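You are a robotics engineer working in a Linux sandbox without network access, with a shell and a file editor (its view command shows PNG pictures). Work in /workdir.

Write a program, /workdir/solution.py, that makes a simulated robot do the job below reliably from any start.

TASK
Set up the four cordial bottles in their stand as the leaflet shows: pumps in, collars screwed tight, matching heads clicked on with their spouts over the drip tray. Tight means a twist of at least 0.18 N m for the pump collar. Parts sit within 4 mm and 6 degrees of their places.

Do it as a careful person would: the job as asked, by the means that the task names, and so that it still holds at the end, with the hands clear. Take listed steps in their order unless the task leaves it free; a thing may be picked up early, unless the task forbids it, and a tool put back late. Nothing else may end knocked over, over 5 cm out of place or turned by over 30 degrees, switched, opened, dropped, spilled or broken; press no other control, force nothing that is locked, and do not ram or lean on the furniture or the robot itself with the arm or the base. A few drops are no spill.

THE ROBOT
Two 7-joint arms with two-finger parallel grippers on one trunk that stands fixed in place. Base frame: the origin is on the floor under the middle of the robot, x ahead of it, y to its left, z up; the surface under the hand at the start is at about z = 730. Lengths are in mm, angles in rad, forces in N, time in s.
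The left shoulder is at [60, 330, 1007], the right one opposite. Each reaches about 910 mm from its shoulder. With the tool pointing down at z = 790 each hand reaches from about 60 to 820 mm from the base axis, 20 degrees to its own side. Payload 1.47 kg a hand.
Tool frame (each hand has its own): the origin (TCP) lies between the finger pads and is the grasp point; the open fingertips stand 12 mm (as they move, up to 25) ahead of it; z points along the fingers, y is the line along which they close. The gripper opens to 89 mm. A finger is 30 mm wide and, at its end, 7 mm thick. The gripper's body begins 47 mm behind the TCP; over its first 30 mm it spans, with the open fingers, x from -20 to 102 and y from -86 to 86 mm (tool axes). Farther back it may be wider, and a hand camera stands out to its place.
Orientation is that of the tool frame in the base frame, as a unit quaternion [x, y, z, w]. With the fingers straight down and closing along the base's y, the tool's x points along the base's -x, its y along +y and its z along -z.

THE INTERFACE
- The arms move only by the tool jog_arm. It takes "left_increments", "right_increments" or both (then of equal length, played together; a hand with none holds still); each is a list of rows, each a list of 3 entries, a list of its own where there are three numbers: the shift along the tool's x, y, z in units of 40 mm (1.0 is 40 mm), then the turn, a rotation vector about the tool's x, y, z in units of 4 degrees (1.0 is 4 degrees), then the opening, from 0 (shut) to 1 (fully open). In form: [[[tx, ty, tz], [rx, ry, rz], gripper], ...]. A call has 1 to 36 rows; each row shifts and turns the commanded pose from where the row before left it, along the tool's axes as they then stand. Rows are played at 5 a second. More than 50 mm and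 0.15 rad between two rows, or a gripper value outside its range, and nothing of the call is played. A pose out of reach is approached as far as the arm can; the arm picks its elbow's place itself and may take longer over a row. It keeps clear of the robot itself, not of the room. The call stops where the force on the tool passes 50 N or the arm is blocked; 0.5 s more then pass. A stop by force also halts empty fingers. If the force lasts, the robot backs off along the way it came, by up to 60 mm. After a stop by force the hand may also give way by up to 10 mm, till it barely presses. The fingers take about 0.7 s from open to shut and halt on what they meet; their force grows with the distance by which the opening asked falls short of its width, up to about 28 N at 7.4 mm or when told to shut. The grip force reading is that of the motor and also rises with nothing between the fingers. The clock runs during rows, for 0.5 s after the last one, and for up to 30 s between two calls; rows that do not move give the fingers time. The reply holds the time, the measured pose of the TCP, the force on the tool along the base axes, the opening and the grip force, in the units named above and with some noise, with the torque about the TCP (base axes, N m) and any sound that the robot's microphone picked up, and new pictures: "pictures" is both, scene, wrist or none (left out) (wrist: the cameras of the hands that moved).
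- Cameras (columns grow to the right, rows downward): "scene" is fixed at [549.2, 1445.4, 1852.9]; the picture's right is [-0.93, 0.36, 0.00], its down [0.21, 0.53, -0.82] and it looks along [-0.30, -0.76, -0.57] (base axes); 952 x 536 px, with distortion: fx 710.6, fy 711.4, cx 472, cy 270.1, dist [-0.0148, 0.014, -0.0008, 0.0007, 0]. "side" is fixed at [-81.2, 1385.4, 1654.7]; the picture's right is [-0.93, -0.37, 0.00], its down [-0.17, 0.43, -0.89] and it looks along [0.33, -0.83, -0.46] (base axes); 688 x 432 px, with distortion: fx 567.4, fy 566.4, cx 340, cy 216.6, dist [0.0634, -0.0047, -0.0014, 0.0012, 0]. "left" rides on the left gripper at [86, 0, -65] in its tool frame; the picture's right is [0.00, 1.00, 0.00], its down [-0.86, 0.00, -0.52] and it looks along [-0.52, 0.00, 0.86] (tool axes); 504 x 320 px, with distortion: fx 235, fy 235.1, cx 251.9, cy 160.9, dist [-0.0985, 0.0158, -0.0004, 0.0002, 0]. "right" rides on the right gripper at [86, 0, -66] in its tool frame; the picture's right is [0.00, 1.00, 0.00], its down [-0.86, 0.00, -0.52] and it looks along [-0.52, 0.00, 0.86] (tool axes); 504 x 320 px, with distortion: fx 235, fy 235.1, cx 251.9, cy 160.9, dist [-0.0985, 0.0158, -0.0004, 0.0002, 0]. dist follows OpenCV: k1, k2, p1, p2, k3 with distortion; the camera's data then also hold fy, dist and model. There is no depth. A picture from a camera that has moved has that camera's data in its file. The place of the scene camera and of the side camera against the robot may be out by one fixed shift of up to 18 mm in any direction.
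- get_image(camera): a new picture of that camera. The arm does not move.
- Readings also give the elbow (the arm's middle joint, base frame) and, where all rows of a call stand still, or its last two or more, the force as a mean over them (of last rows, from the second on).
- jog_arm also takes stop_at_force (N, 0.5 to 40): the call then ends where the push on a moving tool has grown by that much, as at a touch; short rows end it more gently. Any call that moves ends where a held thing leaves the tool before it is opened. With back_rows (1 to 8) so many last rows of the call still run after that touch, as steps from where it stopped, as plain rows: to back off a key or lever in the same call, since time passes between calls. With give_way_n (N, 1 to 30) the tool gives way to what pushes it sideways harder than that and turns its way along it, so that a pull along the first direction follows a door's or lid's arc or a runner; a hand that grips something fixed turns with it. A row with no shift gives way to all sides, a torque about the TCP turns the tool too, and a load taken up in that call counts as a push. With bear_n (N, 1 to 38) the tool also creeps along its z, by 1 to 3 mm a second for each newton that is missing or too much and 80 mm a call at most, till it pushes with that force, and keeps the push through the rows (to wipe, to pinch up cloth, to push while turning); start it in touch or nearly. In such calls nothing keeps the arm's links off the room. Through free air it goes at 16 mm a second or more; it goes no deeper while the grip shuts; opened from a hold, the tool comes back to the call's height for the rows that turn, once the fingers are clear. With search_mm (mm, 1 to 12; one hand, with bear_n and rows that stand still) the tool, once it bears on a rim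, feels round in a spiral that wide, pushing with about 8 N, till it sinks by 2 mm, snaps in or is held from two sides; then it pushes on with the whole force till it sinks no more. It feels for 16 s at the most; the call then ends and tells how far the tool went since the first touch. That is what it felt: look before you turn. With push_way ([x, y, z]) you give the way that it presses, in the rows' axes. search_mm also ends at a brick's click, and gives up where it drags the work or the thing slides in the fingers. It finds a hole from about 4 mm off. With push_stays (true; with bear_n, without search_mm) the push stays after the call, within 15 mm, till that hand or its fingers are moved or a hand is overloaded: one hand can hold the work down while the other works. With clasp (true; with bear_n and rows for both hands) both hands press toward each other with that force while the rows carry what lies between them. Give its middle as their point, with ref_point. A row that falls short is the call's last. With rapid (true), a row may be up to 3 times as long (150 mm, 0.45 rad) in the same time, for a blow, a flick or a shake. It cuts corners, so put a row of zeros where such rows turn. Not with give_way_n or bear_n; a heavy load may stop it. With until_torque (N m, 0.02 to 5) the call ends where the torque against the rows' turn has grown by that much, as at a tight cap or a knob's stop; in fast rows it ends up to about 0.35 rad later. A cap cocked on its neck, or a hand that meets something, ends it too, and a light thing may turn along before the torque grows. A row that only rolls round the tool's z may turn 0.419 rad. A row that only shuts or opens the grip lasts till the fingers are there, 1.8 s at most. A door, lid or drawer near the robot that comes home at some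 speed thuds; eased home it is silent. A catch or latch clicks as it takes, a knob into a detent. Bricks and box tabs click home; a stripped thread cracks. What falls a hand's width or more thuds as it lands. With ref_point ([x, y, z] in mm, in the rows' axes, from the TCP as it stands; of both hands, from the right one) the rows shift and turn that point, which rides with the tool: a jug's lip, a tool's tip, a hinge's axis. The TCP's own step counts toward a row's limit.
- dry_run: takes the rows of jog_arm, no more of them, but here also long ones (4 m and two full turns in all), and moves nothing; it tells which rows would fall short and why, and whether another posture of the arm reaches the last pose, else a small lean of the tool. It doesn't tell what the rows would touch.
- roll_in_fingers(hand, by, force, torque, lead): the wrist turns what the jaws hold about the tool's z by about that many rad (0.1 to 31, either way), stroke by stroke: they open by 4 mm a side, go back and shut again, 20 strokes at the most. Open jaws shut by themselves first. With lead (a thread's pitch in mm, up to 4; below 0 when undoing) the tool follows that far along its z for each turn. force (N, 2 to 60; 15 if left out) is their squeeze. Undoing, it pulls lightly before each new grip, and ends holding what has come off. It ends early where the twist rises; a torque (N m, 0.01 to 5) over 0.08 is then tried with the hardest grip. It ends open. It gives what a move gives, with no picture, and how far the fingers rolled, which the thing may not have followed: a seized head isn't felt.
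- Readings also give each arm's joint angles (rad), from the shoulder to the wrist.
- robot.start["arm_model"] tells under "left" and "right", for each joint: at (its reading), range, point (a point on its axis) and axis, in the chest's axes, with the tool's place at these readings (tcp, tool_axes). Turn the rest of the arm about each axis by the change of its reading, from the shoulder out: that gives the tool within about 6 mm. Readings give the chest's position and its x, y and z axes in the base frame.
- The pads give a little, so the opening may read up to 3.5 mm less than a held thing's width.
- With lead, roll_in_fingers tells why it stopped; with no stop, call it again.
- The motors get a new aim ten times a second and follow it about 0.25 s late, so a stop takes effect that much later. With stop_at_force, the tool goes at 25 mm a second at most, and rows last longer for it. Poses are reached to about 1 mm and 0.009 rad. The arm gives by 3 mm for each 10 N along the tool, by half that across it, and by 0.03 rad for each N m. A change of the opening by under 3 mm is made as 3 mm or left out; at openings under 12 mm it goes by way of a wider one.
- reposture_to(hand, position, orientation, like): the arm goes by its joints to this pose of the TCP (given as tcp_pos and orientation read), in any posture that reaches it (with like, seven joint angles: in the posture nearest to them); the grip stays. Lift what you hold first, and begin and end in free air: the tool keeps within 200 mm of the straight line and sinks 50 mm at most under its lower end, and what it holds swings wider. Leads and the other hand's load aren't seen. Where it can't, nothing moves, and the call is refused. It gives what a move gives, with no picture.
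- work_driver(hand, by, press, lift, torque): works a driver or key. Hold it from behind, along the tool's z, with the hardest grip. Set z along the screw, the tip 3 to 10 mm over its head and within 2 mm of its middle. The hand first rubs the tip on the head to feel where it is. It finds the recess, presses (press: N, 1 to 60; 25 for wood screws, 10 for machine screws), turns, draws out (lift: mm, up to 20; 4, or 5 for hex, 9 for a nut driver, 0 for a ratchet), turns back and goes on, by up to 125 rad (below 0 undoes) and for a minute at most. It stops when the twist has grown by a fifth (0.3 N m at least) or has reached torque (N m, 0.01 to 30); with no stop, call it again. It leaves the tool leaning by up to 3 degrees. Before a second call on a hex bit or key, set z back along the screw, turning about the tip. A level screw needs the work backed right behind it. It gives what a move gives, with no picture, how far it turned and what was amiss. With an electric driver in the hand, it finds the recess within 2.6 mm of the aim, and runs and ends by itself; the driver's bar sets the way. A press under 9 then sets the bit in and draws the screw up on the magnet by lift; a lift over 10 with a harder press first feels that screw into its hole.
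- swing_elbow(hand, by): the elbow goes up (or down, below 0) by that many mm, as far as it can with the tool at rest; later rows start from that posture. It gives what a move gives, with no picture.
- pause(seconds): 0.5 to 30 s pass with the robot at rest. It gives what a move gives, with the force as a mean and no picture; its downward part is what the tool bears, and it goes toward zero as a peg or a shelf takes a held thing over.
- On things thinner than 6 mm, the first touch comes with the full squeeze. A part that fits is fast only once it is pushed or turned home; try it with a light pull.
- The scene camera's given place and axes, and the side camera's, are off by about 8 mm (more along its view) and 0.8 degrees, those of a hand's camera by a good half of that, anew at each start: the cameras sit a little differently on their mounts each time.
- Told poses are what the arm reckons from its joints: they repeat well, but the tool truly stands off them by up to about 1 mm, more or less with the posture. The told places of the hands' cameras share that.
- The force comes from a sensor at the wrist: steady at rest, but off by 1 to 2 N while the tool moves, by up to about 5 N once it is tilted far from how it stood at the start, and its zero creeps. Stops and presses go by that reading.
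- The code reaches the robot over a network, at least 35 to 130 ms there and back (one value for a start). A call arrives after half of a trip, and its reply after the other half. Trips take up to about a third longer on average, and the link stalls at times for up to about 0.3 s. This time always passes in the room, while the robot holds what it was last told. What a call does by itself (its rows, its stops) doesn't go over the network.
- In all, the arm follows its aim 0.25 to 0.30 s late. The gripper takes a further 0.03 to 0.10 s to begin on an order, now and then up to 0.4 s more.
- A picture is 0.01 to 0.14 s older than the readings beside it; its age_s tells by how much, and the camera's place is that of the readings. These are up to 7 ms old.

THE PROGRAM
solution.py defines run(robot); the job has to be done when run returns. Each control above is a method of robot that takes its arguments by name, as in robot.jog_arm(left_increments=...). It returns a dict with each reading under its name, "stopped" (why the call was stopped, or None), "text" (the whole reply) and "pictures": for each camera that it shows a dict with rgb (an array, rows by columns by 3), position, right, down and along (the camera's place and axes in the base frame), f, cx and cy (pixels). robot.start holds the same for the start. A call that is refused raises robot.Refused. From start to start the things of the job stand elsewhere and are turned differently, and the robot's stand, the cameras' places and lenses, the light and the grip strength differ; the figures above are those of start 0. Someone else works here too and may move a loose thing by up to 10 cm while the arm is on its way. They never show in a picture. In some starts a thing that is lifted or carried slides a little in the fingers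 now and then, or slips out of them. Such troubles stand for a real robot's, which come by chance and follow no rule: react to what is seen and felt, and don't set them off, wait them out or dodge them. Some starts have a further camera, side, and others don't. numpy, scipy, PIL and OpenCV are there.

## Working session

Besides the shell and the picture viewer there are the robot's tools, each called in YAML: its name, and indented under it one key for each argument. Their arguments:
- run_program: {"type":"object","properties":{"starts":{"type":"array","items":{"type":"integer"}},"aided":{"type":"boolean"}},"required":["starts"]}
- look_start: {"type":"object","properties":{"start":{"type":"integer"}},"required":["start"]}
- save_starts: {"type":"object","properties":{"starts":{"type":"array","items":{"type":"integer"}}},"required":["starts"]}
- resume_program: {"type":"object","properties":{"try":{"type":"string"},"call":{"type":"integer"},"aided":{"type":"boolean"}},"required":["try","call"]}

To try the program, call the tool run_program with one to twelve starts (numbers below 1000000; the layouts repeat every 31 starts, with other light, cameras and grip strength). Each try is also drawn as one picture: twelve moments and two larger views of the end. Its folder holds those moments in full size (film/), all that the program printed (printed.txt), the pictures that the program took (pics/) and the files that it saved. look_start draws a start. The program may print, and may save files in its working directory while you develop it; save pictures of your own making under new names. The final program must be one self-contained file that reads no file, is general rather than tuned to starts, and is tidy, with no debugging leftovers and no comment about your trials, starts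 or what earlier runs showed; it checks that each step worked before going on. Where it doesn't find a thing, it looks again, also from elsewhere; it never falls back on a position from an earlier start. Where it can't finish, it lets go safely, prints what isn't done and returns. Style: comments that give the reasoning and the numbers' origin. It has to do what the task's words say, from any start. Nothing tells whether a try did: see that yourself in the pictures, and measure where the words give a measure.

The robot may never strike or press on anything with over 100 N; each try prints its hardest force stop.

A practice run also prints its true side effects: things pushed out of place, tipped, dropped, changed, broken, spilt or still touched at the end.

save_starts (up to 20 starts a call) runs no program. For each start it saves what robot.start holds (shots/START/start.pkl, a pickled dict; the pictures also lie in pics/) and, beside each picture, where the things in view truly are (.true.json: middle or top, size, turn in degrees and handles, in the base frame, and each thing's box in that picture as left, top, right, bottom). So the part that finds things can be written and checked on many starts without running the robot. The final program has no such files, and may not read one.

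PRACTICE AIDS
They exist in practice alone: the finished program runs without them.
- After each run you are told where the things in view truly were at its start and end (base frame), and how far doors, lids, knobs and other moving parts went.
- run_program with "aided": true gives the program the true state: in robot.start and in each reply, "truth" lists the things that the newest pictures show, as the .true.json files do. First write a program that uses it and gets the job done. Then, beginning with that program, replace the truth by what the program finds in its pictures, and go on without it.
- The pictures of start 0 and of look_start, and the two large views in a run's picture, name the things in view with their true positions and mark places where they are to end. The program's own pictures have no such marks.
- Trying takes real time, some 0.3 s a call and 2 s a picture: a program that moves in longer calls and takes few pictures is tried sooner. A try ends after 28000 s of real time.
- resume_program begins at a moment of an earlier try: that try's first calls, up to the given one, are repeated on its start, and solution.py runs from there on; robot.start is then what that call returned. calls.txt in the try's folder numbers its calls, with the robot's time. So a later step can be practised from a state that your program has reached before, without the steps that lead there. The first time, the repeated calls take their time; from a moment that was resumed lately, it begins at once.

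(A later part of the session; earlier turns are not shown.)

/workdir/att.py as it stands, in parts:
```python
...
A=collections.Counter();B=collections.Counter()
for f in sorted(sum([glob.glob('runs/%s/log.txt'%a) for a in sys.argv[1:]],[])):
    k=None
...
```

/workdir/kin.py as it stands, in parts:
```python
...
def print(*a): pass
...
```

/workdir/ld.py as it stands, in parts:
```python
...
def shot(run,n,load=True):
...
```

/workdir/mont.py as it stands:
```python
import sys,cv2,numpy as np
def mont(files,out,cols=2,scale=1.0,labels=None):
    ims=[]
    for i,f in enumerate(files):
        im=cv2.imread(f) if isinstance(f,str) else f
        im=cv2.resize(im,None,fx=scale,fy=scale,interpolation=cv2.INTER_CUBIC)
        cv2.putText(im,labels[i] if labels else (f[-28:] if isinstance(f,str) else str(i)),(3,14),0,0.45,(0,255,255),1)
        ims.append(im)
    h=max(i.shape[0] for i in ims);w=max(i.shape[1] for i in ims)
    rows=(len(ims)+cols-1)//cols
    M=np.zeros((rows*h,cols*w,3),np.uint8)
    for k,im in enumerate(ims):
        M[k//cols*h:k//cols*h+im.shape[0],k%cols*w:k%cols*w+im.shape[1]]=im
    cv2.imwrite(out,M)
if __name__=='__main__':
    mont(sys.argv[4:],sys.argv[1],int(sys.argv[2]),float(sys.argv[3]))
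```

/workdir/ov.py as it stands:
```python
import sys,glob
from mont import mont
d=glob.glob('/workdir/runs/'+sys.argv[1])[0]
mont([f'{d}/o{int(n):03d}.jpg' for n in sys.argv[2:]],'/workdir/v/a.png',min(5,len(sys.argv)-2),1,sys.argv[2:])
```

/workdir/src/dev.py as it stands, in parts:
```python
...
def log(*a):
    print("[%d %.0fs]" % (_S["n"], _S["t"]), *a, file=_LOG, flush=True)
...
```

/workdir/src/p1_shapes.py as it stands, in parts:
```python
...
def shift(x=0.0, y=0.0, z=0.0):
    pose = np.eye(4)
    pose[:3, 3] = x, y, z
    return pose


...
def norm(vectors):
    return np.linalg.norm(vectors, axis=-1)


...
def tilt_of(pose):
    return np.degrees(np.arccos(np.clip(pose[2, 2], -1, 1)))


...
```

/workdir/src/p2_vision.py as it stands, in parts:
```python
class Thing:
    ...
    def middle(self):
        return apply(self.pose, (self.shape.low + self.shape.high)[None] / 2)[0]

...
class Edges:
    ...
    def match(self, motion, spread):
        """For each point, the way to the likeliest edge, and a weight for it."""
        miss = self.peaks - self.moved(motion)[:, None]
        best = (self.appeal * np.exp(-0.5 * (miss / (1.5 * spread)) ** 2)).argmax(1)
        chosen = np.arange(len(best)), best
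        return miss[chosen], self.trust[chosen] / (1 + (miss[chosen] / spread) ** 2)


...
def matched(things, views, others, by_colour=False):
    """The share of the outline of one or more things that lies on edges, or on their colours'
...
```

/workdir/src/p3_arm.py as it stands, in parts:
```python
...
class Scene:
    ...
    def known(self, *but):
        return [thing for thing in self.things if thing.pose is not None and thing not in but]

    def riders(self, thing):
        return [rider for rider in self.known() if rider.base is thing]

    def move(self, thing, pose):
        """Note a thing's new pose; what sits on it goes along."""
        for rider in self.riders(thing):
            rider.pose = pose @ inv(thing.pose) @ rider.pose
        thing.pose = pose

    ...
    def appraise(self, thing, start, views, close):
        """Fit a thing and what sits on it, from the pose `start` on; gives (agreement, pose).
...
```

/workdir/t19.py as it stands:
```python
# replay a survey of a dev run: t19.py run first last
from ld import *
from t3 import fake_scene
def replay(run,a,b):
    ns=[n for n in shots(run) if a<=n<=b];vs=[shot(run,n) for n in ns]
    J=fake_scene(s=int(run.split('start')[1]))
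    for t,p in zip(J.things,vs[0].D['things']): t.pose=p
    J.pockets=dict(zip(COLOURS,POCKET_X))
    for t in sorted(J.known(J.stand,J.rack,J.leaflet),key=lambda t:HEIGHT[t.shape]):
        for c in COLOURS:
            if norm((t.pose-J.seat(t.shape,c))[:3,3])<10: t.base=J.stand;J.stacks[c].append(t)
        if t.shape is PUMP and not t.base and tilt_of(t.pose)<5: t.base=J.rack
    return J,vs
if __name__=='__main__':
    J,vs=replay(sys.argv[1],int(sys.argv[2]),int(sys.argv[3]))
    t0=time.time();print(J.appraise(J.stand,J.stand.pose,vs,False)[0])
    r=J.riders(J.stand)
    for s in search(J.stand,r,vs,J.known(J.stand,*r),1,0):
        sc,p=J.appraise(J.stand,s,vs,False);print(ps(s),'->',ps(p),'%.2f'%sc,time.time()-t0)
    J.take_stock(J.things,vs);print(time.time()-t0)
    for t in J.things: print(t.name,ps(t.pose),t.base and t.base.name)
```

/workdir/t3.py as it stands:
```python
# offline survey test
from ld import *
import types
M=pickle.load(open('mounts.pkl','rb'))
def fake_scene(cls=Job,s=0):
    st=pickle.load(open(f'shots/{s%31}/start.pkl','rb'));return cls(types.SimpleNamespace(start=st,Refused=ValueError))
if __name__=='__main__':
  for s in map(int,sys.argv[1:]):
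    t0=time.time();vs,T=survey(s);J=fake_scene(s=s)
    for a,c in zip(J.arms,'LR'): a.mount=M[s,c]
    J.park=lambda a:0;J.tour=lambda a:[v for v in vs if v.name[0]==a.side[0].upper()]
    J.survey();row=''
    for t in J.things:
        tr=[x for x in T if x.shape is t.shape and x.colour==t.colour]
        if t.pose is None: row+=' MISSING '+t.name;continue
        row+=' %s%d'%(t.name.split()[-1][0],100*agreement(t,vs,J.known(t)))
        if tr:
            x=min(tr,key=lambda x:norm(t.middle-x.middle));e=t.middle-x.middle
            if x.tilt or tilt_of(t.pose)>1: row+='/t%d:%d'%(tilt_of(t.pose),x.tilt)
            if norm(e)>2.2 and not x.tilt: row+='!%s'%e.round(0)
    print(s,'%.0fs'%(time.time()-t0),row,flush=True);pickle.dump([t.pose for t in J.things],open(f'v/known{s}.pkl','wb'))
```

```bash
cd /workdir && f(){ grep -v ']      \.' runs/$1/log.txt | awk -F'[[ ]' "\$2>=$2 && \$2<=$3" | grep -v -E 'stand|bottle' | cut -c1-180; }; f 023_start189 283 312; echo; f 023_start212 243 284; echo; f 020_start148 350 376; grep 'stock collar' runs/023_start204/log.txt | head -4; python3 ov.py 023_start204 144 145 146 155
```

```text
[286 635s]   refit#123 collar (446.8 -181.3 734.9 y0.9 t16.0) d [-0.5  1.7  0. ] agr 0.47 ERR [-0.   1.2  1. ] tilt 11
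[288 638s]   refit#124 collar (446.6 -181.0 734.9 y0.9 t16.0) d [-0.1  0.3 -0. ] agr 0.42 ERR [-0.1  1.5  1. ] tilt 11
[292 644s]   hold#125 collar change [-0.8 -0.2 -0.0 | -0.0 -0.0 -0.0] vs nominal [-0.9 -0.2 -0.4 | -0.0 0.1 -0.0] agr 0.43 ERR [-0.1  2.2  1.2] tilt 11
[292 644s] PLACE right cost 10.0 grasp 3.0 foot 0 tool (643.2 -56.9 911.2 y-153.4 t14.9) way [0. 0. 1.]
[295 649s]   hold#126 collar change [0.0 0.0 -0.0 | 0.0 -0.0 -0.0] vs nominal [-0.9 -0.2 -0.4 | -0.0 0.1 -0.0] agr 0.43 ERR [1.  1.2 1.4] tilt 5
[295 649s]   refit#129 pump (645.5 -54.5 766.0 y-93.3 t0.0) d [0.  0.8 0. ] agr 0.35 ERR [0.5 0.5 0.1] tilt 0
[298 653s]   hold#130 collar change [-0.0 0.1 -0.0 | 0.0 -0.0 -0.0] vs nominal [-0.9 -0.1 -0.4 | 0.0 0.1 -0.0] agr 0.40 ERR [2.  1.9 1.8] tilt 5
[298 653s]   refit#133 pump (645.9 -54.5 766.0 y-93.4 t0.0) d [0.2 0.7 0. ] agr 0.34 ERR [0.9 0.5 0.1] tilt 0
[300 659s]   down: left 12.6 lateral [ 0.6 -0.4]
[304 663s]   hold#134 collar change [2.3 0.1 -1.5 | 0.0 8.1 -0.0] vs nominal [1.5 -0.1 -1.9 | 0.0 8.1 -0.0] agr 0.57 ERR [0.3 1.1 0.1] tilt 8
[304 663s]   refit#137 pump (645.3 -55.0 766.0 y-93.4 t0.0) d [-0.5  0.3  0. ] agr 0.36 ERR [1.3 1.  0.1] tilt 0
[307 668s]   hold#138 collar change [-0.0 -0.0 -0.0 | -0.0 0.0 0.0] vs nominal [1.4 -0.1 -1.9 | 0.0 8.1 -0.0] agr 0.64 ERR [-0.   1.  -0.6] tilt 1
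[307 668s]   refit#141 pump (645.1 -55.2 766.0 y-93.4 t0.0) d [-0.7  0.2  0. ] agr 0.33 ERR [1.1 0.8 0.1] tilt 0
[309 674s]   down: left -0.1 lateral [1.  0.1]
[312 676s]   confirm#142 collar (645.6 -54.4 879.9 y-93.4 t0.2) d [ 0.5  0.9 -0.1] agr 0.54 ERR [0.6 0.7 0.4] tilt 0
[312 676s] TIGHTEN red

[246 549s]   refit#102 collar (284.4 -98.3 735.9 y0.9 t19.7) d [-2.1 -0.1 -0. ] agr 0.45 ERR [-1.7  0.3  0.9] tilt 15
[248 552s]   refit#103 collar (284.2 -98.3 735.9 y0.9 t19.7) d [-0.2  0.  -0. ] agr 0.44 ERR [-1.9  0.4  0.9] tilt 15
[252 559s]   hold#104 collar change [-0.9 0.2 -0.0 | 0.0 0.0 0.0] vs nominal [-0.8 0.2 -0.3 | 0.0 -0.2 0.0] agr 0.44 ERR [-2.8  1.   0.9] tilt 15
[252 559s] PLACE right cost 10.0 grasp 3.0 foot 0 tool (467.9 157.3 911.1 y-135.8 t15.2) way [0. 0. 1.]
[255 565s]   hold#105 collar change [0.1 0.1 -0.0 | 0.0 0.0 0.0] vs nominal [-0.7 0.2 -0.3 | 0.0 -0.2 0.0] agr 0.44 ERR [-0.2  2.   1.4] tilt 6
[255 565s]   refit#108 pump (469.9 159.5 766.0 y-90.8 t0.0) d [1.  0.3 0. ] agr 0.37 ERR [-1.1  0.5  0. ] tilt 0
[258 569s]   hold#109 collar change [-0.1 -0.0 -0.0 | 0.0 0.0 0.0] vs nominal [-0.8 0.2 -0.3 | 0.0 -0.2 0.0] agr 0.43 ERR [0.2 1.6 1.2] tilt 6
[258 569s]   refit#112 pump (470.3 159.7 766.0 y-90.8 t0.0) d [1.5 0.4 0. ] agr 0.34 ERR [-0.7  0.7  0. ] tilt 0
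[260 574s]   down: left 13.3 lateral [-0.1  0.4]
[264 579s]   hold#113 collar change [-0.2 0.0 -0.0 | 0.0 0.0 0.0] vs nominal [-1.0 0.2 -0.3 | 0.0 -0.2 0.0] agr 0.40 ERR [0.4 1.4 1.7] tilt 9
[264 579s]   refit#116 pump (469.9 159.5 766.0 y-90.7 t0.0) d [1.3 0.2 0. ] agr 0.35 ERR [-1.1  0.5  0. ] tilt 0
[267 583s]   hold#117 collar change [0.0 -0.0 -0.0 | 0.0 0.0 0.0] vs nominal [-1.0 0.2 -0.3 | 0.0 -0.2 0.0] agr 0.39 ERR [1.  1.6 1.8] tilt 9
[267 583s]   refit#120 pump (470.4 159.7 766.0 y-90.7 t0.0) d [1.6 0.3 0. ] agr 0.32 ERR [-0.6  0.7  0. ] tilt 0
[269 588s]   down: left 12.6 lateral [0.1 0.1]
[274 611s]   hold#121 collar change [3.2 -0.1 -2.0 | 0.0 11.0 -0.0] vs nominal [2.2 0.0 -2.3 | 0.0 10.8 -0.0] agr 0.57 ERR [-1.4  0.  -0.5] tilt 12
[274 611s]   refit#124 pump (468.2 159.9 766.0 y-90.7 t0.0) d [-0.5  0.3  0. ] agr 0.29 ERR [-0.8 -2.1  0. ] tilt 0
[277 615s]   hold#125 collar change [0.0 -0.0 -0.0 | 0.0 0.0 -0.0] vs nominal [2.2 0.0 -2.3 | 0.0 10.8 -0.0] agr 0.58 ERR [-1.4  0.5 -0.8] tilt 2
[277 615s]   refit#128 pump (468.1 161.4 766.0 y-90.8 t0.0) d [-0.6  1.8 -0. ] agr 0.3 ERR [-0.9 -0.6  0. ] tilt 0
[279 621s]   down: left -0.0 lateral [1.2 1.2]
[282 624s]   confirm#129 collar (469.8 159.2 879.9 y-90.8 t0.2) d [ 1.6 -1.6 -0.1] agr 0.43 ERR [-1.2  1.2  0.4] tilt 0
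[282 624s] TIGHTEN green

[351 777s]   refit#146 collar (544.4 34.9 874.0 y-175.0 t0.0) d [-0.1  0.3 -0. ] agr 0.49 ERR [-0.6  0.9  0.5] tilt 0
[351 777s]   refit#147 collar (474.7 28.7 874.0 y-175.0 t0.0) d [-0.1  0.2 -0. ] agr 0.54 ERR [-0.3  0.7  0.5] tilt 0
[351 777s]   refit#148 collar (405.1 22.4 874.0 y-175.0 t0.0) d [ 0. -0. -0.] agr 0.36 ERR [0.1 0.4 0.5] tilt 0
[351 777s]   refit#149 pump (337.3 18.8 766.0 y-175.0 t0.0) d [1.9 2.5 0. ] agr 0.63 ERR [-0.7 -0.2  0.1] tilt 0
[351 777s]    stock pump rack (549.9 -279.5 736.0 y90.1 t0.0) agr 0.70 
[351 777s]    stock leaflet (646.9 -37.8 730.0 y-84.5 t0.0) agr 0.40 
[351 777s]    stock pump (474.8 28.5 766.0 y-175.0 t0.0) agr 0.51 ERR [-0.2  0.5  0. ] tilt 0
[351 777s]    stock pump (337.3 18.8 766.0 y-175.0 t0.0) agr 0.63 ERR [-0.7 -0.2  0.1] tilt 0
[351 777s]    stock pump (404.2 22.7 766.0 y-175.0 t0.0) agr 0.37 ERR [-0.8  0.7  0.1] tilt 0
[351 777s]    stock pump (544.5 34.6 766.0 y-175.0 t0.0) agr 0.51 ERR [-0.5  0.6  0. ] tilt 0
[351 777s]    stock teal head (353.9 -267.6 736.0 y149.1 t0.0) agr 0.61 ERR [-0.6 -0.3  0.5] tilt 0
[351 777s]    stock green head (318.6 -409.8 736.0 y-81.5 t0.0) agr 0.59 ERR [0.4 0.8 0.5] tilt 0
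[351 777s]    stock red head (290.4 -127.3 730.0 y-11.1 t0.0) agr 0.59 ERR [0.  0.6 0.5] tilt 0
[351 777s]    stock yellow head (408.3 -353.5 736.0 y79.9 t0.0) agr 0.57 ERR far
[351 777s]    stock collar (405.1 22.4 874.0 y-175.0 t0.0) agr 0.36 ERR [0.1 0.4 0.5] tilt 0
[351 777s]    stock collar (469.9 -279.9 736.0 y-0.0 t0.0) agr 0.49 ERR [-0.1  0.1  0.5] tilt 0
[351 777s]    stock collar (474.7 28.7 874.0 y-175.0 t0.0) agr 0.54 ERR [-0.3  0.7  0.5] tilt 0
[351 777s]    stock collar (544.4 34.9 874.0 y-175.0 t0.0) agr 0.49 ERR [-0.6  0.9  0.5] tilt 0
[351 777s] INSTALL collar -> yellow cpu 139
[351 777s] TAKE collar right cost 11.4 grasp 0.0 foot 0 tool (469.9 -279.9 763.9 y-30.0 t0.0) way [0. 0. 1.]
[355 799s]   refit#150 collar (470.0 -280.6 736.0 y-0.0 t0.0) d [ 0.1 -0.7  0. ] agr 0.54 ERR [-0.  -0.6  0.5] tilt 0
[357 802s]   refit#151 collar (470.0 -280.4 736.0 y-0.0 t0.0) d [ 0.   0.2 -0. ] agr 0.52 ERR [-0.  -0.4  0.5] tilt 0
[361 808s]   hold#152 collar change [0.0 -0.0 0.0 | -0.0 -0.0 0.0] vs nominal [-0.0 -0.0 0.6 | -0.0 0.1 0.0] agr 0.56 ERR [ 0.2 -0.3  0.1] tilt 0
[361 808s] PLACE right cost 10.0 grasp 0.0 foot 0 tool (336.3 17.5 907.3 y-130.0 t0.1) way [0. 0. 1.]
[364 814s]   hold#153 collar change [0.0 0.0 0.0 | -0.0 -0.0 0.0] vs nominal [-0.0 -0.0 0.6 | -0.0 0.1 0.0] agr 0.47 ERR [0.3 0.1 0. ] tilt 0
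[364 814s]   refit#156 pump (337.4 18.4 766.0 y-174.8 t0.0) d [2.  2.7 0. ] agr 0.51 ERR [-0.6 -0.6  0.1] tilt 0
[367 818s]   hold#157 collar change [0.0 0.0 0.0 | -0.0 -0.0 0.0] vs nominal [-0.0 0.0 0.6 | -0.0 0.1 0.0] agr 0.53 ERR [-0.   0.1  0. ] tilt 0
[367 818s]   refit#160 pump (337.5 18.5 766.0 y-174.9 t0.0) d [2.  2.5 0. ] agr 0.53 ERR [-0.5 -0.5  0.1] tilt 0
[369 823s]   down: left 7.1 lateral [0.6 0.4]
[373 827s]   hold#161 collar change [-0.3 -0.1 -0.0 | -0.0 -0.0 0.0] vs nominal [-0.3 -0.1 0.6 | -0.0 0.1 0.0] agr 0.45 ERR [ 0.2 -0.2  0. ] tilt 1
[373 827s]   refit#164 pump (335.3 16.2 766.0 y-174.8 t0.0) d [ 0.   0.2 -0. ] agr 0.18 ERR far
[376 831s]   hold#165 collar change [0.0 0.0 0.0 | -0.0 -0.0 0.0] vs nominal [-0.2 -0.1 0.6 | -0.0 0.1 0.0] agr 0.48 ERR [-0.3  0.4 -0.1] tilt 1
[376 831s]   refit#168 pump (334.3 16.1 766.0 y-174.9 t0.0) d [-1. -0.  0.] agr 0.17 ERR far
[28 53s]    stock collar (471.7 -400.2 736.0 y-0.0 t0.0) agr 0.31 ERR [-0.3 -0.2  0.5] tilt 0
[28 53s]    stock collar (485.5 -203.4 736.0 y-0.0 t0.0) agr 0.33 ERR [ 0.5 -0.4  0.5] tilt 0
[28 53s]    stock collar (492.2 -266.9 736.0 y-0.1 t0.0) agr 0.33 ERR [0.2 0.1 0.5] tilt 0
[28 53s]    stock collar (481.3 -337.7 733.0 y-0.4 t9.7) agr 0.28 ERR [ 0.7 -0.2 -2.7] tilt 0
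```

View /workdir/v/a.png

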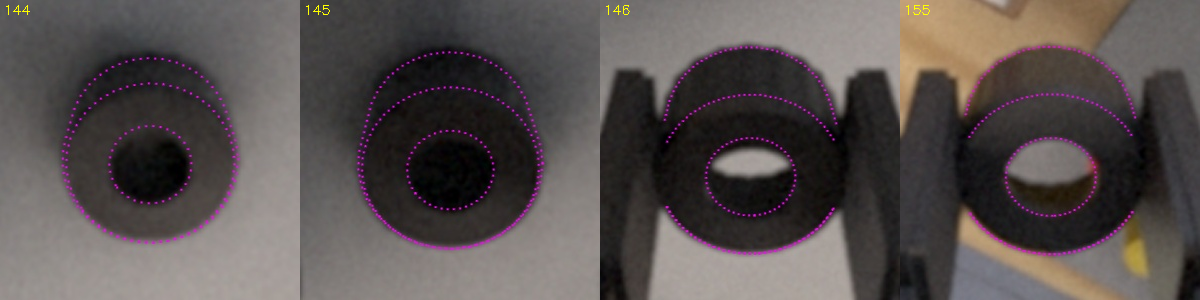

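```bash
cd /workdir && cat > agr.py <<'E'
import glob,re,sys,numpy as np,collections
A=collections.defaultdict(list)
for f in sorted(sum([glob.glob('runs/%s/log.txt'%a) for a in sys.argv[1:]],[])):
    first=None
    for l in open(f):
        m=re.match(r'\[(\d+) \d+s\] +(stock|refit|confirm)#?(\d*) (.*?) \((.*?)\).* agr ([\d.]+) ?(.*)',l)
        if not m or 'far' in m[7] and 'yellow head' not in m[4]: continue
        k=m[4].split()[-1];z=float(m[5].split()[2])
        if m[2]=='stock':
            first=first or m[1]
            if m[1]!=first and k!='stand': continue
        A[m[2],k,'seated' if z>745.5 and ' t0' in m[5] else ''].append((float(m[6]),f[5:-8]+':'+m[1]))
for k in sorted(A):
    a=sorted(A[k]);print(k,len(a),np.percentile([x[0] for x in a],[0,1,5,50]).round(2),' '.join('%.2f@%s'%(x[0],x[1].replace('_start','_')) for x in a[:4]))
E
python3 agr.py '019_*' '02*'
cat > t31.py <<'E'
# stand: close agreement when true, and when it has been moved
from t19 import *
import re
rng=np.random.default_rng(0)
for run in sum([sorted(glob.glob('runs/'+a)) for a in sys.argv[1:]],[]):
    run=run[5:];R=[(int(m[1]),float(m[2])) for l in open('runs/%s/log.txt'%run) if (m:=re.match(r'\[(\d+).*refit#\d+ stand .*agr ([\d.]+)',l))]
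    out=[]
    for n,a in R[:3]+R[10:11]:
        J,vs=replay(run,n,n);s=J.stand;p0=s.pose;g=[s]+J.riders(s);o=J.known()
        t=(matched(g,vs,o),matched(g,vs,o,True),J.appraise(s,p0,vs,True)[0]);N=[]
        for d in [(70,0),(-35,0),(0,30),rng.uniform(-70,70,2),rng.uniform(-70,70,2)]:
            J.move(s,p0@shift(*d));sc,p=J.appraise(s,s.pose,vs,True);N.append(sc if norm((p-s.pose)[:3,3])<8 else 0)
        out.append('%.2f/%.2f/%.2f N%s'%(*t,np.round(N,2)))
    print(run[4:],' '.join(out),flush=True)
E
python3 t31.py '023_start20*' '023_start19[35]'
```

```text
('confirm', 'bottle', '') 11 [0.27 0.27 0.29 0.36] 0.27@019_115:157 0.30@019_115:49 0.31@019_97:49 0.32@019_122:86
('confirm', 'bottle', 'seated') 179 [0.06 0.07 0.07 0.43] 0.06@021_174:360 0.06@021_174:572 0.07@021_174:212 0.07@021_174:249
('confirm', 'collar', 'seated') 164 [0.34 0.36 0.42 0.57] 0.34@021_170:343 0.35@021_167:338 0.36@020_125:297 0.38@021_166:301
('confirm', 'head', '') 7 [0.25 0.26 0.29 0.5 ] 0.25@019_96:670 0.38@023_215:564 0.48@021_175:986 0.50@021_175:938
('confirm', 'head', 'seated') 165 [0.08 0.09 0.35 0.53] 0.08@021_175:676 0.08@021_175:767 0.09@021_175:1055 0.11@021_175:815
('confirm', 'pump', 'seated') 173 [0.14 0.28 0.37 0.5 ] 0.14@021_170:343 0.16@021_170:269 0.32@023_189:138 0.34@020_125:200
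('refit', 'bottle', '') 372 [0.31 0.32 0.34 0.46] 0.31@021_170:33 0.31@021_178:33 0.32@019_97:79 0.32@020_148:53
('refit', 'bottle', 'seated') 838 [0.16 0.25 0.33 0.46] 0.16@020_125:327 0.16@020_125:330 0.19@021_170:446 0.20@021_170:443
('refit', 'collar', '') 359 [0.19 0.26 0.37 0.56] 0.19@020_136:319 0.21@020_136:354 0.22@020_136:317 0.25@020_136:352
('refit', 'collar', 'seated') 1001 [0.26 0.34 0.38 0.56] 0.26@021_170:600 0.28@021_170:675 0.28@023_189:367 0.30@019_109:410
('refit', 'head', '') 362 [0.29 0.35 0.41 0.54] 0.29@019_96:435 0.31@020_144:487 0.32@019_122:467 0.32@019_96:453
('refit', 'head', 'seated') 245 [0.27 0.31 0.4  0.51] 0.27@019_96:674 0.28@019_96:676 0.28@019_96:727 0.34@019_97:552
('refit', 'pump', '') 355 [0.36 0.38 0.41 0.51] 0.36@023_212:145 0.37@023_204:145 0.37@023_212:187 0.38@020_125:164
('refit', 'pump', 'seated') 1262 [0.13 0.32 0.38 0.51] 0.13@021_170:343 0.28@023_204:343 0.29@023_190:291 0.29@023_204:340
('refit', 'rack', '') 364 [0.39 0.43 0.46 0.59] 0.39@020_125:124 0.42@020_125:122 0.42@021_167:179 0.42@023_204:166
('refit', 'stand', '') 1903 [0.27 0.33 0.39 0.49] 0.27@023_207:107 0.27@023_207:179 0.27@023_207:215 0.28@023_207:143
('stock', 'bottle', '') 184 [0.43 0.44 0.5  0.62] 0.43@023_207:28 0.44@019_114:28 0.44@019_99:28 0.48@021_166:28
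('stock', 'collar', '') 184 [0.28 0.33 0.38 0.51] 0.28@023_204:28 0.31@023_204:28 0.33@020_125:28 0.33@020_136:28
('stock', 'head', '') 184 [0.41 0.45 0.49 0.59] 0.41@019_122:28 0.43@021_163:28 0.45@023_193:29 0.47@023_204:28
('stock', 'leaflet', '') 46 [0.37 0.37 0.39 0.46] 0.37@020_143:28 0.38@023_204:28 0.39@019_111:28 0.39@023_212:29
('stock', 'pump', '') 184 [0.49 0.49 0.51 0.6 ] 0.49@020_125:28 0.49@023_204:28 0.49@023_204:28 0.49@023_207:28
('stock', 'rack', '') 46 [0.53 0.54 0.57 0.65] 0.53@023_212:29 0.55@023_204:28 0.57@021_167:28 0.58@020_125:28
('stock', 'stand', '') 210 [0.42 0.43 0.44 0.52] 0.42@021_174:434 0.43@021_160:336 0.43@021_160:836 0.43@021_170:63
start200 0.44/0.39/0.47 N[0.32 0.   0.12 0.   0.02] 0.42/0.33/0.43 N[0.21 0.29 0.11 0.01 0.01] 0.51/0.44/0.55 N[0.29 0.   0.   0.   0.01] 0.49/0.52/0.57 N[0.39 0.   0.   0.   0.  ]
start203 0.27/0.13/0.32 N[0.16 0.14 0.   0.16 0.  ] 0.41/0.17/0.28 N[0.18 0.18 0.   0.04 0.  ] 0.47/0.40/0.63 N[0.26 0.   0.13 0.   0.02]
start204 0.32/0.31/0.37 N[0.22 0.22 0.07 0.05 0.  ] 0.50/0.24/0.37 N[0.18 0.23 0.05 0.   0.  ] 0.34/0.24/0.49 N[0.42 0.43 0.   0.   0.  ] 0.46/0.48/0.50 N[0.1 0.  0.  0.  0. ]
start207 0.31/0.17/0.29 N[0.15 0.   0.   0.01 0.02] 0.36/0.19/0.26 N[0.14 0.2  0.   0.01 0.03] 0.33/0.17/0.28 N[0.15 0.15 0.   0.03 0.03] 0.40/0.19/0.28 N[0.15 0.15 0.05 0.   0.01]
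start208 0.51/0.30/0.57 N[0.23 0.23 0.11 0.09 0.  ] 0.49/0.52/0.50 N[0.2  0.17 0.12 0.   0.  ] 0.59/0.57/0.57 N[0.26 0.37 0.08 0.02 0.02] 0.57/0.53/0.57 N[0.26 0.26 0.   0.   0.  ]
start193 0.52/0.43/0.61 N[0.24 0.24 0.1  0.03 0.29] 0.63/0.57/0.62 N[0.24 0.19 0.13 0.   0.  ] 0.54/0.52/0.53 N[0.26 0.43 0.07 0.   0.  ] 0.51/0.54/0.59 N[0.27 0.   0.   0.   0.03]
start195 0.48/0.38/0.44 N[0.31 0.29 0.1  0.05 0.13] 0.60/0.28/0.41 N[0.25 0.28 0.06 0.09 0.09] 0.51/0.30/0.47 N[0.5  0.44 0.03 0.09 0.  ] 0.57/0.51/0.56 N[0.13 0.   0.   0.   0.  ]
```

```bash
cd /workdir && python3 - <<'E'
from ld import *
for run,n,nm in (('023_start203',206,'cordial bottle'),('023_start203',210,'cordial bottle'),('023_start203',215,'cordial bottle'),('021_start160',297,'pump'),('021_start160',303,'pump')):
    v=shot(run,n);i=v.D['load'] or 5;t=v.T[i];T=min([x for x in v.D['truth'] if x['name']==nm],key=lambda x:norm(t.middle-x['centre']));print(n,t.middle.round(1),round(tilt_of(t.pose)),T, v.D['w'])
E
awk -F'[[ ]' '$2>=286 && $2<=312' runs/021_start160/log.txt | cut -c1-200 | grep -v -E 'stand|bottle'
```

```text
206 [587.6 206.2 755.5] 90 {'name': 'cordial bottle', 'centre': [586.0, 206.0, 756.0], 'size': [52.0, 52.0, 142.0], 'yaw': 11.0, 'tilt': 90, 'foot_top_z': [730.0, 782.0]} 67.5
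210 [588.2 207.  820.2] 90 {'name': 'cordial bottle', 'centre': [584.0, 207.0, 780.0], 'size': [52.0, 52.0, 142.0], 'yaw': -164.0, 'tilt': 88, 'foot_top_z': [751.0, 808.0]} 50.8
215 [546.5  36.7 946.5] 75 {'name': 'cordial bottle', 'centre': [559.0, 44.0, 908.0], 'size': [52.0, 52.0, 142.0], 'yaw': 31.0, 'tilt': 73, 'foot_top_z': [862.0, 953.0]} 50.8
297 [569.3 162.1 965.2] 90 {'name': 'pump', 'centre': [572.0, 162.0, 966.0], 'size': [26.0, 26.0, 162.0], 'yaw': -95.0, 'tilt': 93, 'foot_top_z': [945.0, 988.0]} 14.4
303 [664.1 161.1 982.9] 0 {'name': 'pump', 'centre': [641.0, 159.0, 982.0], 'size': [26.0, 26.0, 162.0], 'yaw': -56.0, 'tilt': 28, 'foot_top_z': [902.0, 1062.0]} 14.4
[286 612s]      . r jog_  (479.8 -180.2 1060.4 y90.2 t0.0) w 49.6 F [ 0.3 -0.1 -0.3] T [0.02 0.04 0.  ] stops so far: 1, the hardest at 61 N
[287 614s]      . r repo  (479.3 -450.8 1050.4 y90.2 t0.3) w 49.6 F [-0.1  0.  -0.5] T [0. 0. 0.] stops so far: 1, the hardest at 61 N
[288 615s]      . r jog_  (480.2 -450.7 1050.5 y90.2 t0.3) w 88.3 F [ 0.1  0.2 -0.5] T [-0.01  0.01  0.  ] stops so far: 1, the hardest at 61 N
[289 616s]      . r jog_  (480.2 -450.7 1050.5 y90.2 t0.3) w 88.3 F [ 0.1  0.2 -0.4] T [-0.02  0.01  0.  ] stops so far: 1, the hardest at 61 N
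[290 618s]      . r repo  (540.4 -330.1 1050.4 y30.0 t10.1) w 88.3 F [-0.3 -0.2 -0.3] T [ 0.04 -0.04  0.01] stops so far: 1, the hardest at 61 N
[291 619s]      . r jog_  (540.3 -330.1 1050.3 y30.1 t10.1) w 88.3 F [-0.3 -0.2 -0.3] T [ 0.04 -0.04  0.02] stops so far: 1, the hardest at 61 N
[292 620s]      . r jog_  (540.3 -330.1 1050.3 y30.1 t10.1) w 88.3 F [-0.3 -0.3 -0.3] T [ 0.05 -0.04  0.01] stops so far: 1, the hardest at 61 N
[293 622s]      . r repo  (399.8 -418.8 1070.3 y15.0 t11.9) w 88.3 F [-0.3  0.3  0.1] T [-0.04 -0.03  0.01] stops so far: 1, the hardest at 61 N
[294 624s]      . r jog_  (399.8 -420.0 1070.2 y14.8 t11.9) w 88.3 F [ 0.1 -0.6 -0.1] T [0.09 0.02 0.  ] stops so far: 1, the hardest at 61 N
[295 625s]      . r jog_  (399.9 -419.8 1070.2 y14.8 t11.9) w 88.3 F [ 0.  -0.4 -0.1] T [0.06 0.01 0.  ] stops so far: 1, the hardest at 61 N
[295 625s]   refit#86 pump (665.9 229.4 766.0 y-93.9 t0.0) d [-0.8 -0.8  0. ] agr 0.69 ERR [0.9 0.4 0. ] tilt 0
[295 625s]   refit#88 pump (658.2 90.6 766.0 y-93.9 t0.0) d [1.2 0.1 0. ] agr 0.62 ERR [ 0.2 -0.4  0. ] tilt 0
[295 625s]   refit#89 pump (653.3 22.8 766.0 y-93.9 t0.0) d [1.2 2.1 0. ] agr 0.61 ERR [-0.7 -0.2  0. ] tilt 0
[295 625s]    stock pump rack (700.0 -184.9 736.0 y91.0 t0.0) agr 0.65 
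[295 625s]    stock leaflet (816.1 51.6 730.0 y-105.5 t0.0) agr 0.45 
[295 625s]    stock pump (658.2 90.6 766.0 y-93.9 t0.0) agr 0.62 ERR [ 0.2 -0.4  0. ] tilt 0
[295 625s]    stock pump (665.9 229.4 766.0 y-93.9 t0.0) agr 0.69 ERR [0.9 0.4 0. ] tilt 0
[295 625s]    stock pump (531.2 383.4 1046.0 y-14.4 t80.3) agr 0.00 ERR [ 2.1 -0.4 -1.4] tilt 83
[295 625s]    stock pump (653.3 22.8 766.0 y-93.9 t0.0) agr 0.61 ERR [-0.7 -0.2  0. ] tilt 0
[295 625s]    stock teal head (468.6 -153.8 736.0 y97.1 t0.0) agr 0.57 ERR [-2.1 -0.   0.5] tilt 0
[295 625s]    stock green head (454.3 -306.8 736.0 y47.7 t0.0) agr 0.53 ERR [-2.   2.1  0.5] tilt 0
[295 625s]    stock red head (481.7 -16.3 730.0 y-137.4 t0.0) agr 0.51 ERR [-1.5  0.2  0.5] tilt 0
[295 625s]    stock yellow head (525.8 -220.9 736.0 y-89.5 t0.0) agr 0.52 ERR far
[295 625s]    stock collar (590.2 -302.0 736.0 y-0.0 t0.0) agr 0.48 ERR [-1.8  1.   0.5] tilt 0
[295 625s]    stock collar (600.9 -220.9 736.0 y0.0 t0.0) agr 0.50 ERR [-1.1  0.1  0.5] tilt 0
[295 625s]    stock collar (504.9 -95.2 736.0 y-0.0 t0.0) agr 0.48 ERR [-1.1  0.8  0.5] tilt 0
[295 625s]    stock collar (599.8 -152.9 736.0 y-0.0 t0.0) agr 0.48 ERR [-1.2  0.1  0.5] tilt 0
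[295 625s] INSTALL pump -> green cpu 155
[295 625s] PLACE left cost 10.7 grasp 27.0 foot 0 tool (641.9 165.6 907.6 y-14.0 t90.1) way [0. 0. 1.]
[296 639s]      . l repo  (629.9 162.0 986.2 y180.0 t0.1) w 14.4 F [-0.1  0.1 -0.9] T [-0.02 -0.03 -0.01] stops so far: 1, the hardest at 61 N
[297 640s]      . l jog_  (629.9 162.1 986.1 y-179.9 t0.0) w 14.4 F [-0.2  0.  -1. ] T [ 0.   -0.05 -0.01] stops so far: 1, the hardest at 61 N
[297 640s]   hold#90 pump change [-2.7 0.1 0.0 | -0.0 -0.0 0.0] vs nominal [-1.6 -0.0 -0.1 | 0.0 -0.1 -0.0] agr 0.47 ERR [-2.7  0.  -3.5] tilt 93
[298 643s]      . l repo  (630.4 162.1 1045.8 y-179.9 t0.0) w 14.4 F [-0.2 -0.4 -1.2] T [ 0.06 -0.05 -0.01] stops so far: 1, the hardest at 61 N
[299 648s]      . l repo  (640.2 166.6 1098.9 y-33.5 t90.3) w 14.4 F [-1.1 -0.9 -1.5] T [-0.11 -0.16  0.1 ] stops so far: 1, the hardest at 61 N
[300 650s]      . l repo  (659.2 234.5 936.8 y-160.8 t79.1) w 16.8 F [ 1.2 -3.4 12.7] T [-0.36 -0.28  0.01] stops so far: 1, the hardest at 61 N
[301 652s]      . l repo  (639.6 166.5 1054.6 y-40.7 t90.3) w 14.4 F [-1.6 -0.6 -1.3] T [-0.1  -0.13  0.06] stops so far: 1, the hardest at 61 N
[302 652s]      . l jog_  (641.0 166.6 1042.7 y26.7 t90.2) w 14.4 F [-1.7 -0.2 -1.3] T [-0.09 -0.12  0.01] stops so far: 1, the hardest at 61 N
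[303 653s]      . l jog_  (640.9 166.4 1043.4 y46.1 t90.2) w 14.4 F [-1.6 -0.3 -0.9] T [-0.08 -0.07  0.02] stops so far: 1, the hardest at 61 N
[303 653s]   hold#93 pump change [-1.2 -0.0 0.0 | 0.0 -0.0 -0.0] vs nominal [-2.9 -0.1 -0.1 | 0.0 -0.1 -0.0] agr 0.26 ERR [24.3  1.8  0.9] tilt 28
[304 656s]      . l jog_ {'stop_at_force': 6} (639.8 166.6 1033.5 y-52.0 t90.2) w 14.4 F [-1.6 -0.1 -0.9] T [-0.08 -0.07 -0.01] stops so far: 1, the hardest at 61 N
[305 661s]      . l jog_ {'stop_at_force': 6} (638.2 166.5 924.4 y-38.0 t90.4) w 14.0 F [-1.9 -1.  -1.1] T [-0.1  -0.13  0.12] stops so far: 1, the hardest at 61 N | stopped in row 7 (left hand): the 
[305 661s]   down: left 16.8 lateral [-1.1 -0.2]
[306 662s]      . l jog_  (639.1 166.0 924.7 y-96.8 t90.0) w 30.8 F [-1.4 -0.5 -1.1] T [-0.09 -0.12  0.04] stops so far: 1, the hardest at 61 N
[307 664s]      . l jog_  (639.2 166.1 964.0 y-96.8 t90.0) w 30.8 F [-1.4 -0.6 -0.8] T [-0.08 -0.07  0.06] stops so far: 1, the hardest at 61 N
[308 664s]      . l jog_  (639.4 166.1 963.9 y-96.8 t90.0) w 30.8 F [-1.6 -0.8 -0.8] T [-0.08 -0.07  0.08] stops so far: 1, the hardest at 61 N
[308 664s]   confirm#96 pump (663.9 159.4 766.0 y-93.9 t0.1) d [ 0.6 -1.4  0. ] agr 0.17 ERR far
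[308 664s] MISHAP the pump did not stay in its seat
[309 666s]      . l repo  (639.4 166.0 1023.2 y-96.8 t90.0) w 30.8 F [-1.2 -0.4 -0.8] T [-0.1  -0.1   0.02] stops so far: 1, the hardest at 61 N
[310 670s]      . l repo  (399.8 120.0 1079.5 y-0.1 t9.8) w 30.8 F [-0.4 -0.3 -1.3] T [ 0.04 -0.05 -0.03] stops so far: 1, the hardest at 61 N
[311 671s]      . l jog_  (400.0 119.9 1079.6 y-0.0 t9.8) w 19.6 F [-0.6 -0.4 -1. ] T [ 0.07 -0.09 -0.02] stops so far: 1, the hardest at 61 N
[312 672s]      . l jog_  (400.0 119.9 1079.6 y-0.0 t9.8) w 19.6 F [-0.4 -0.1 -1. ] T [ 0.02 -0.06 -0.02] stops so far: 1, the hardest at 61 N
```

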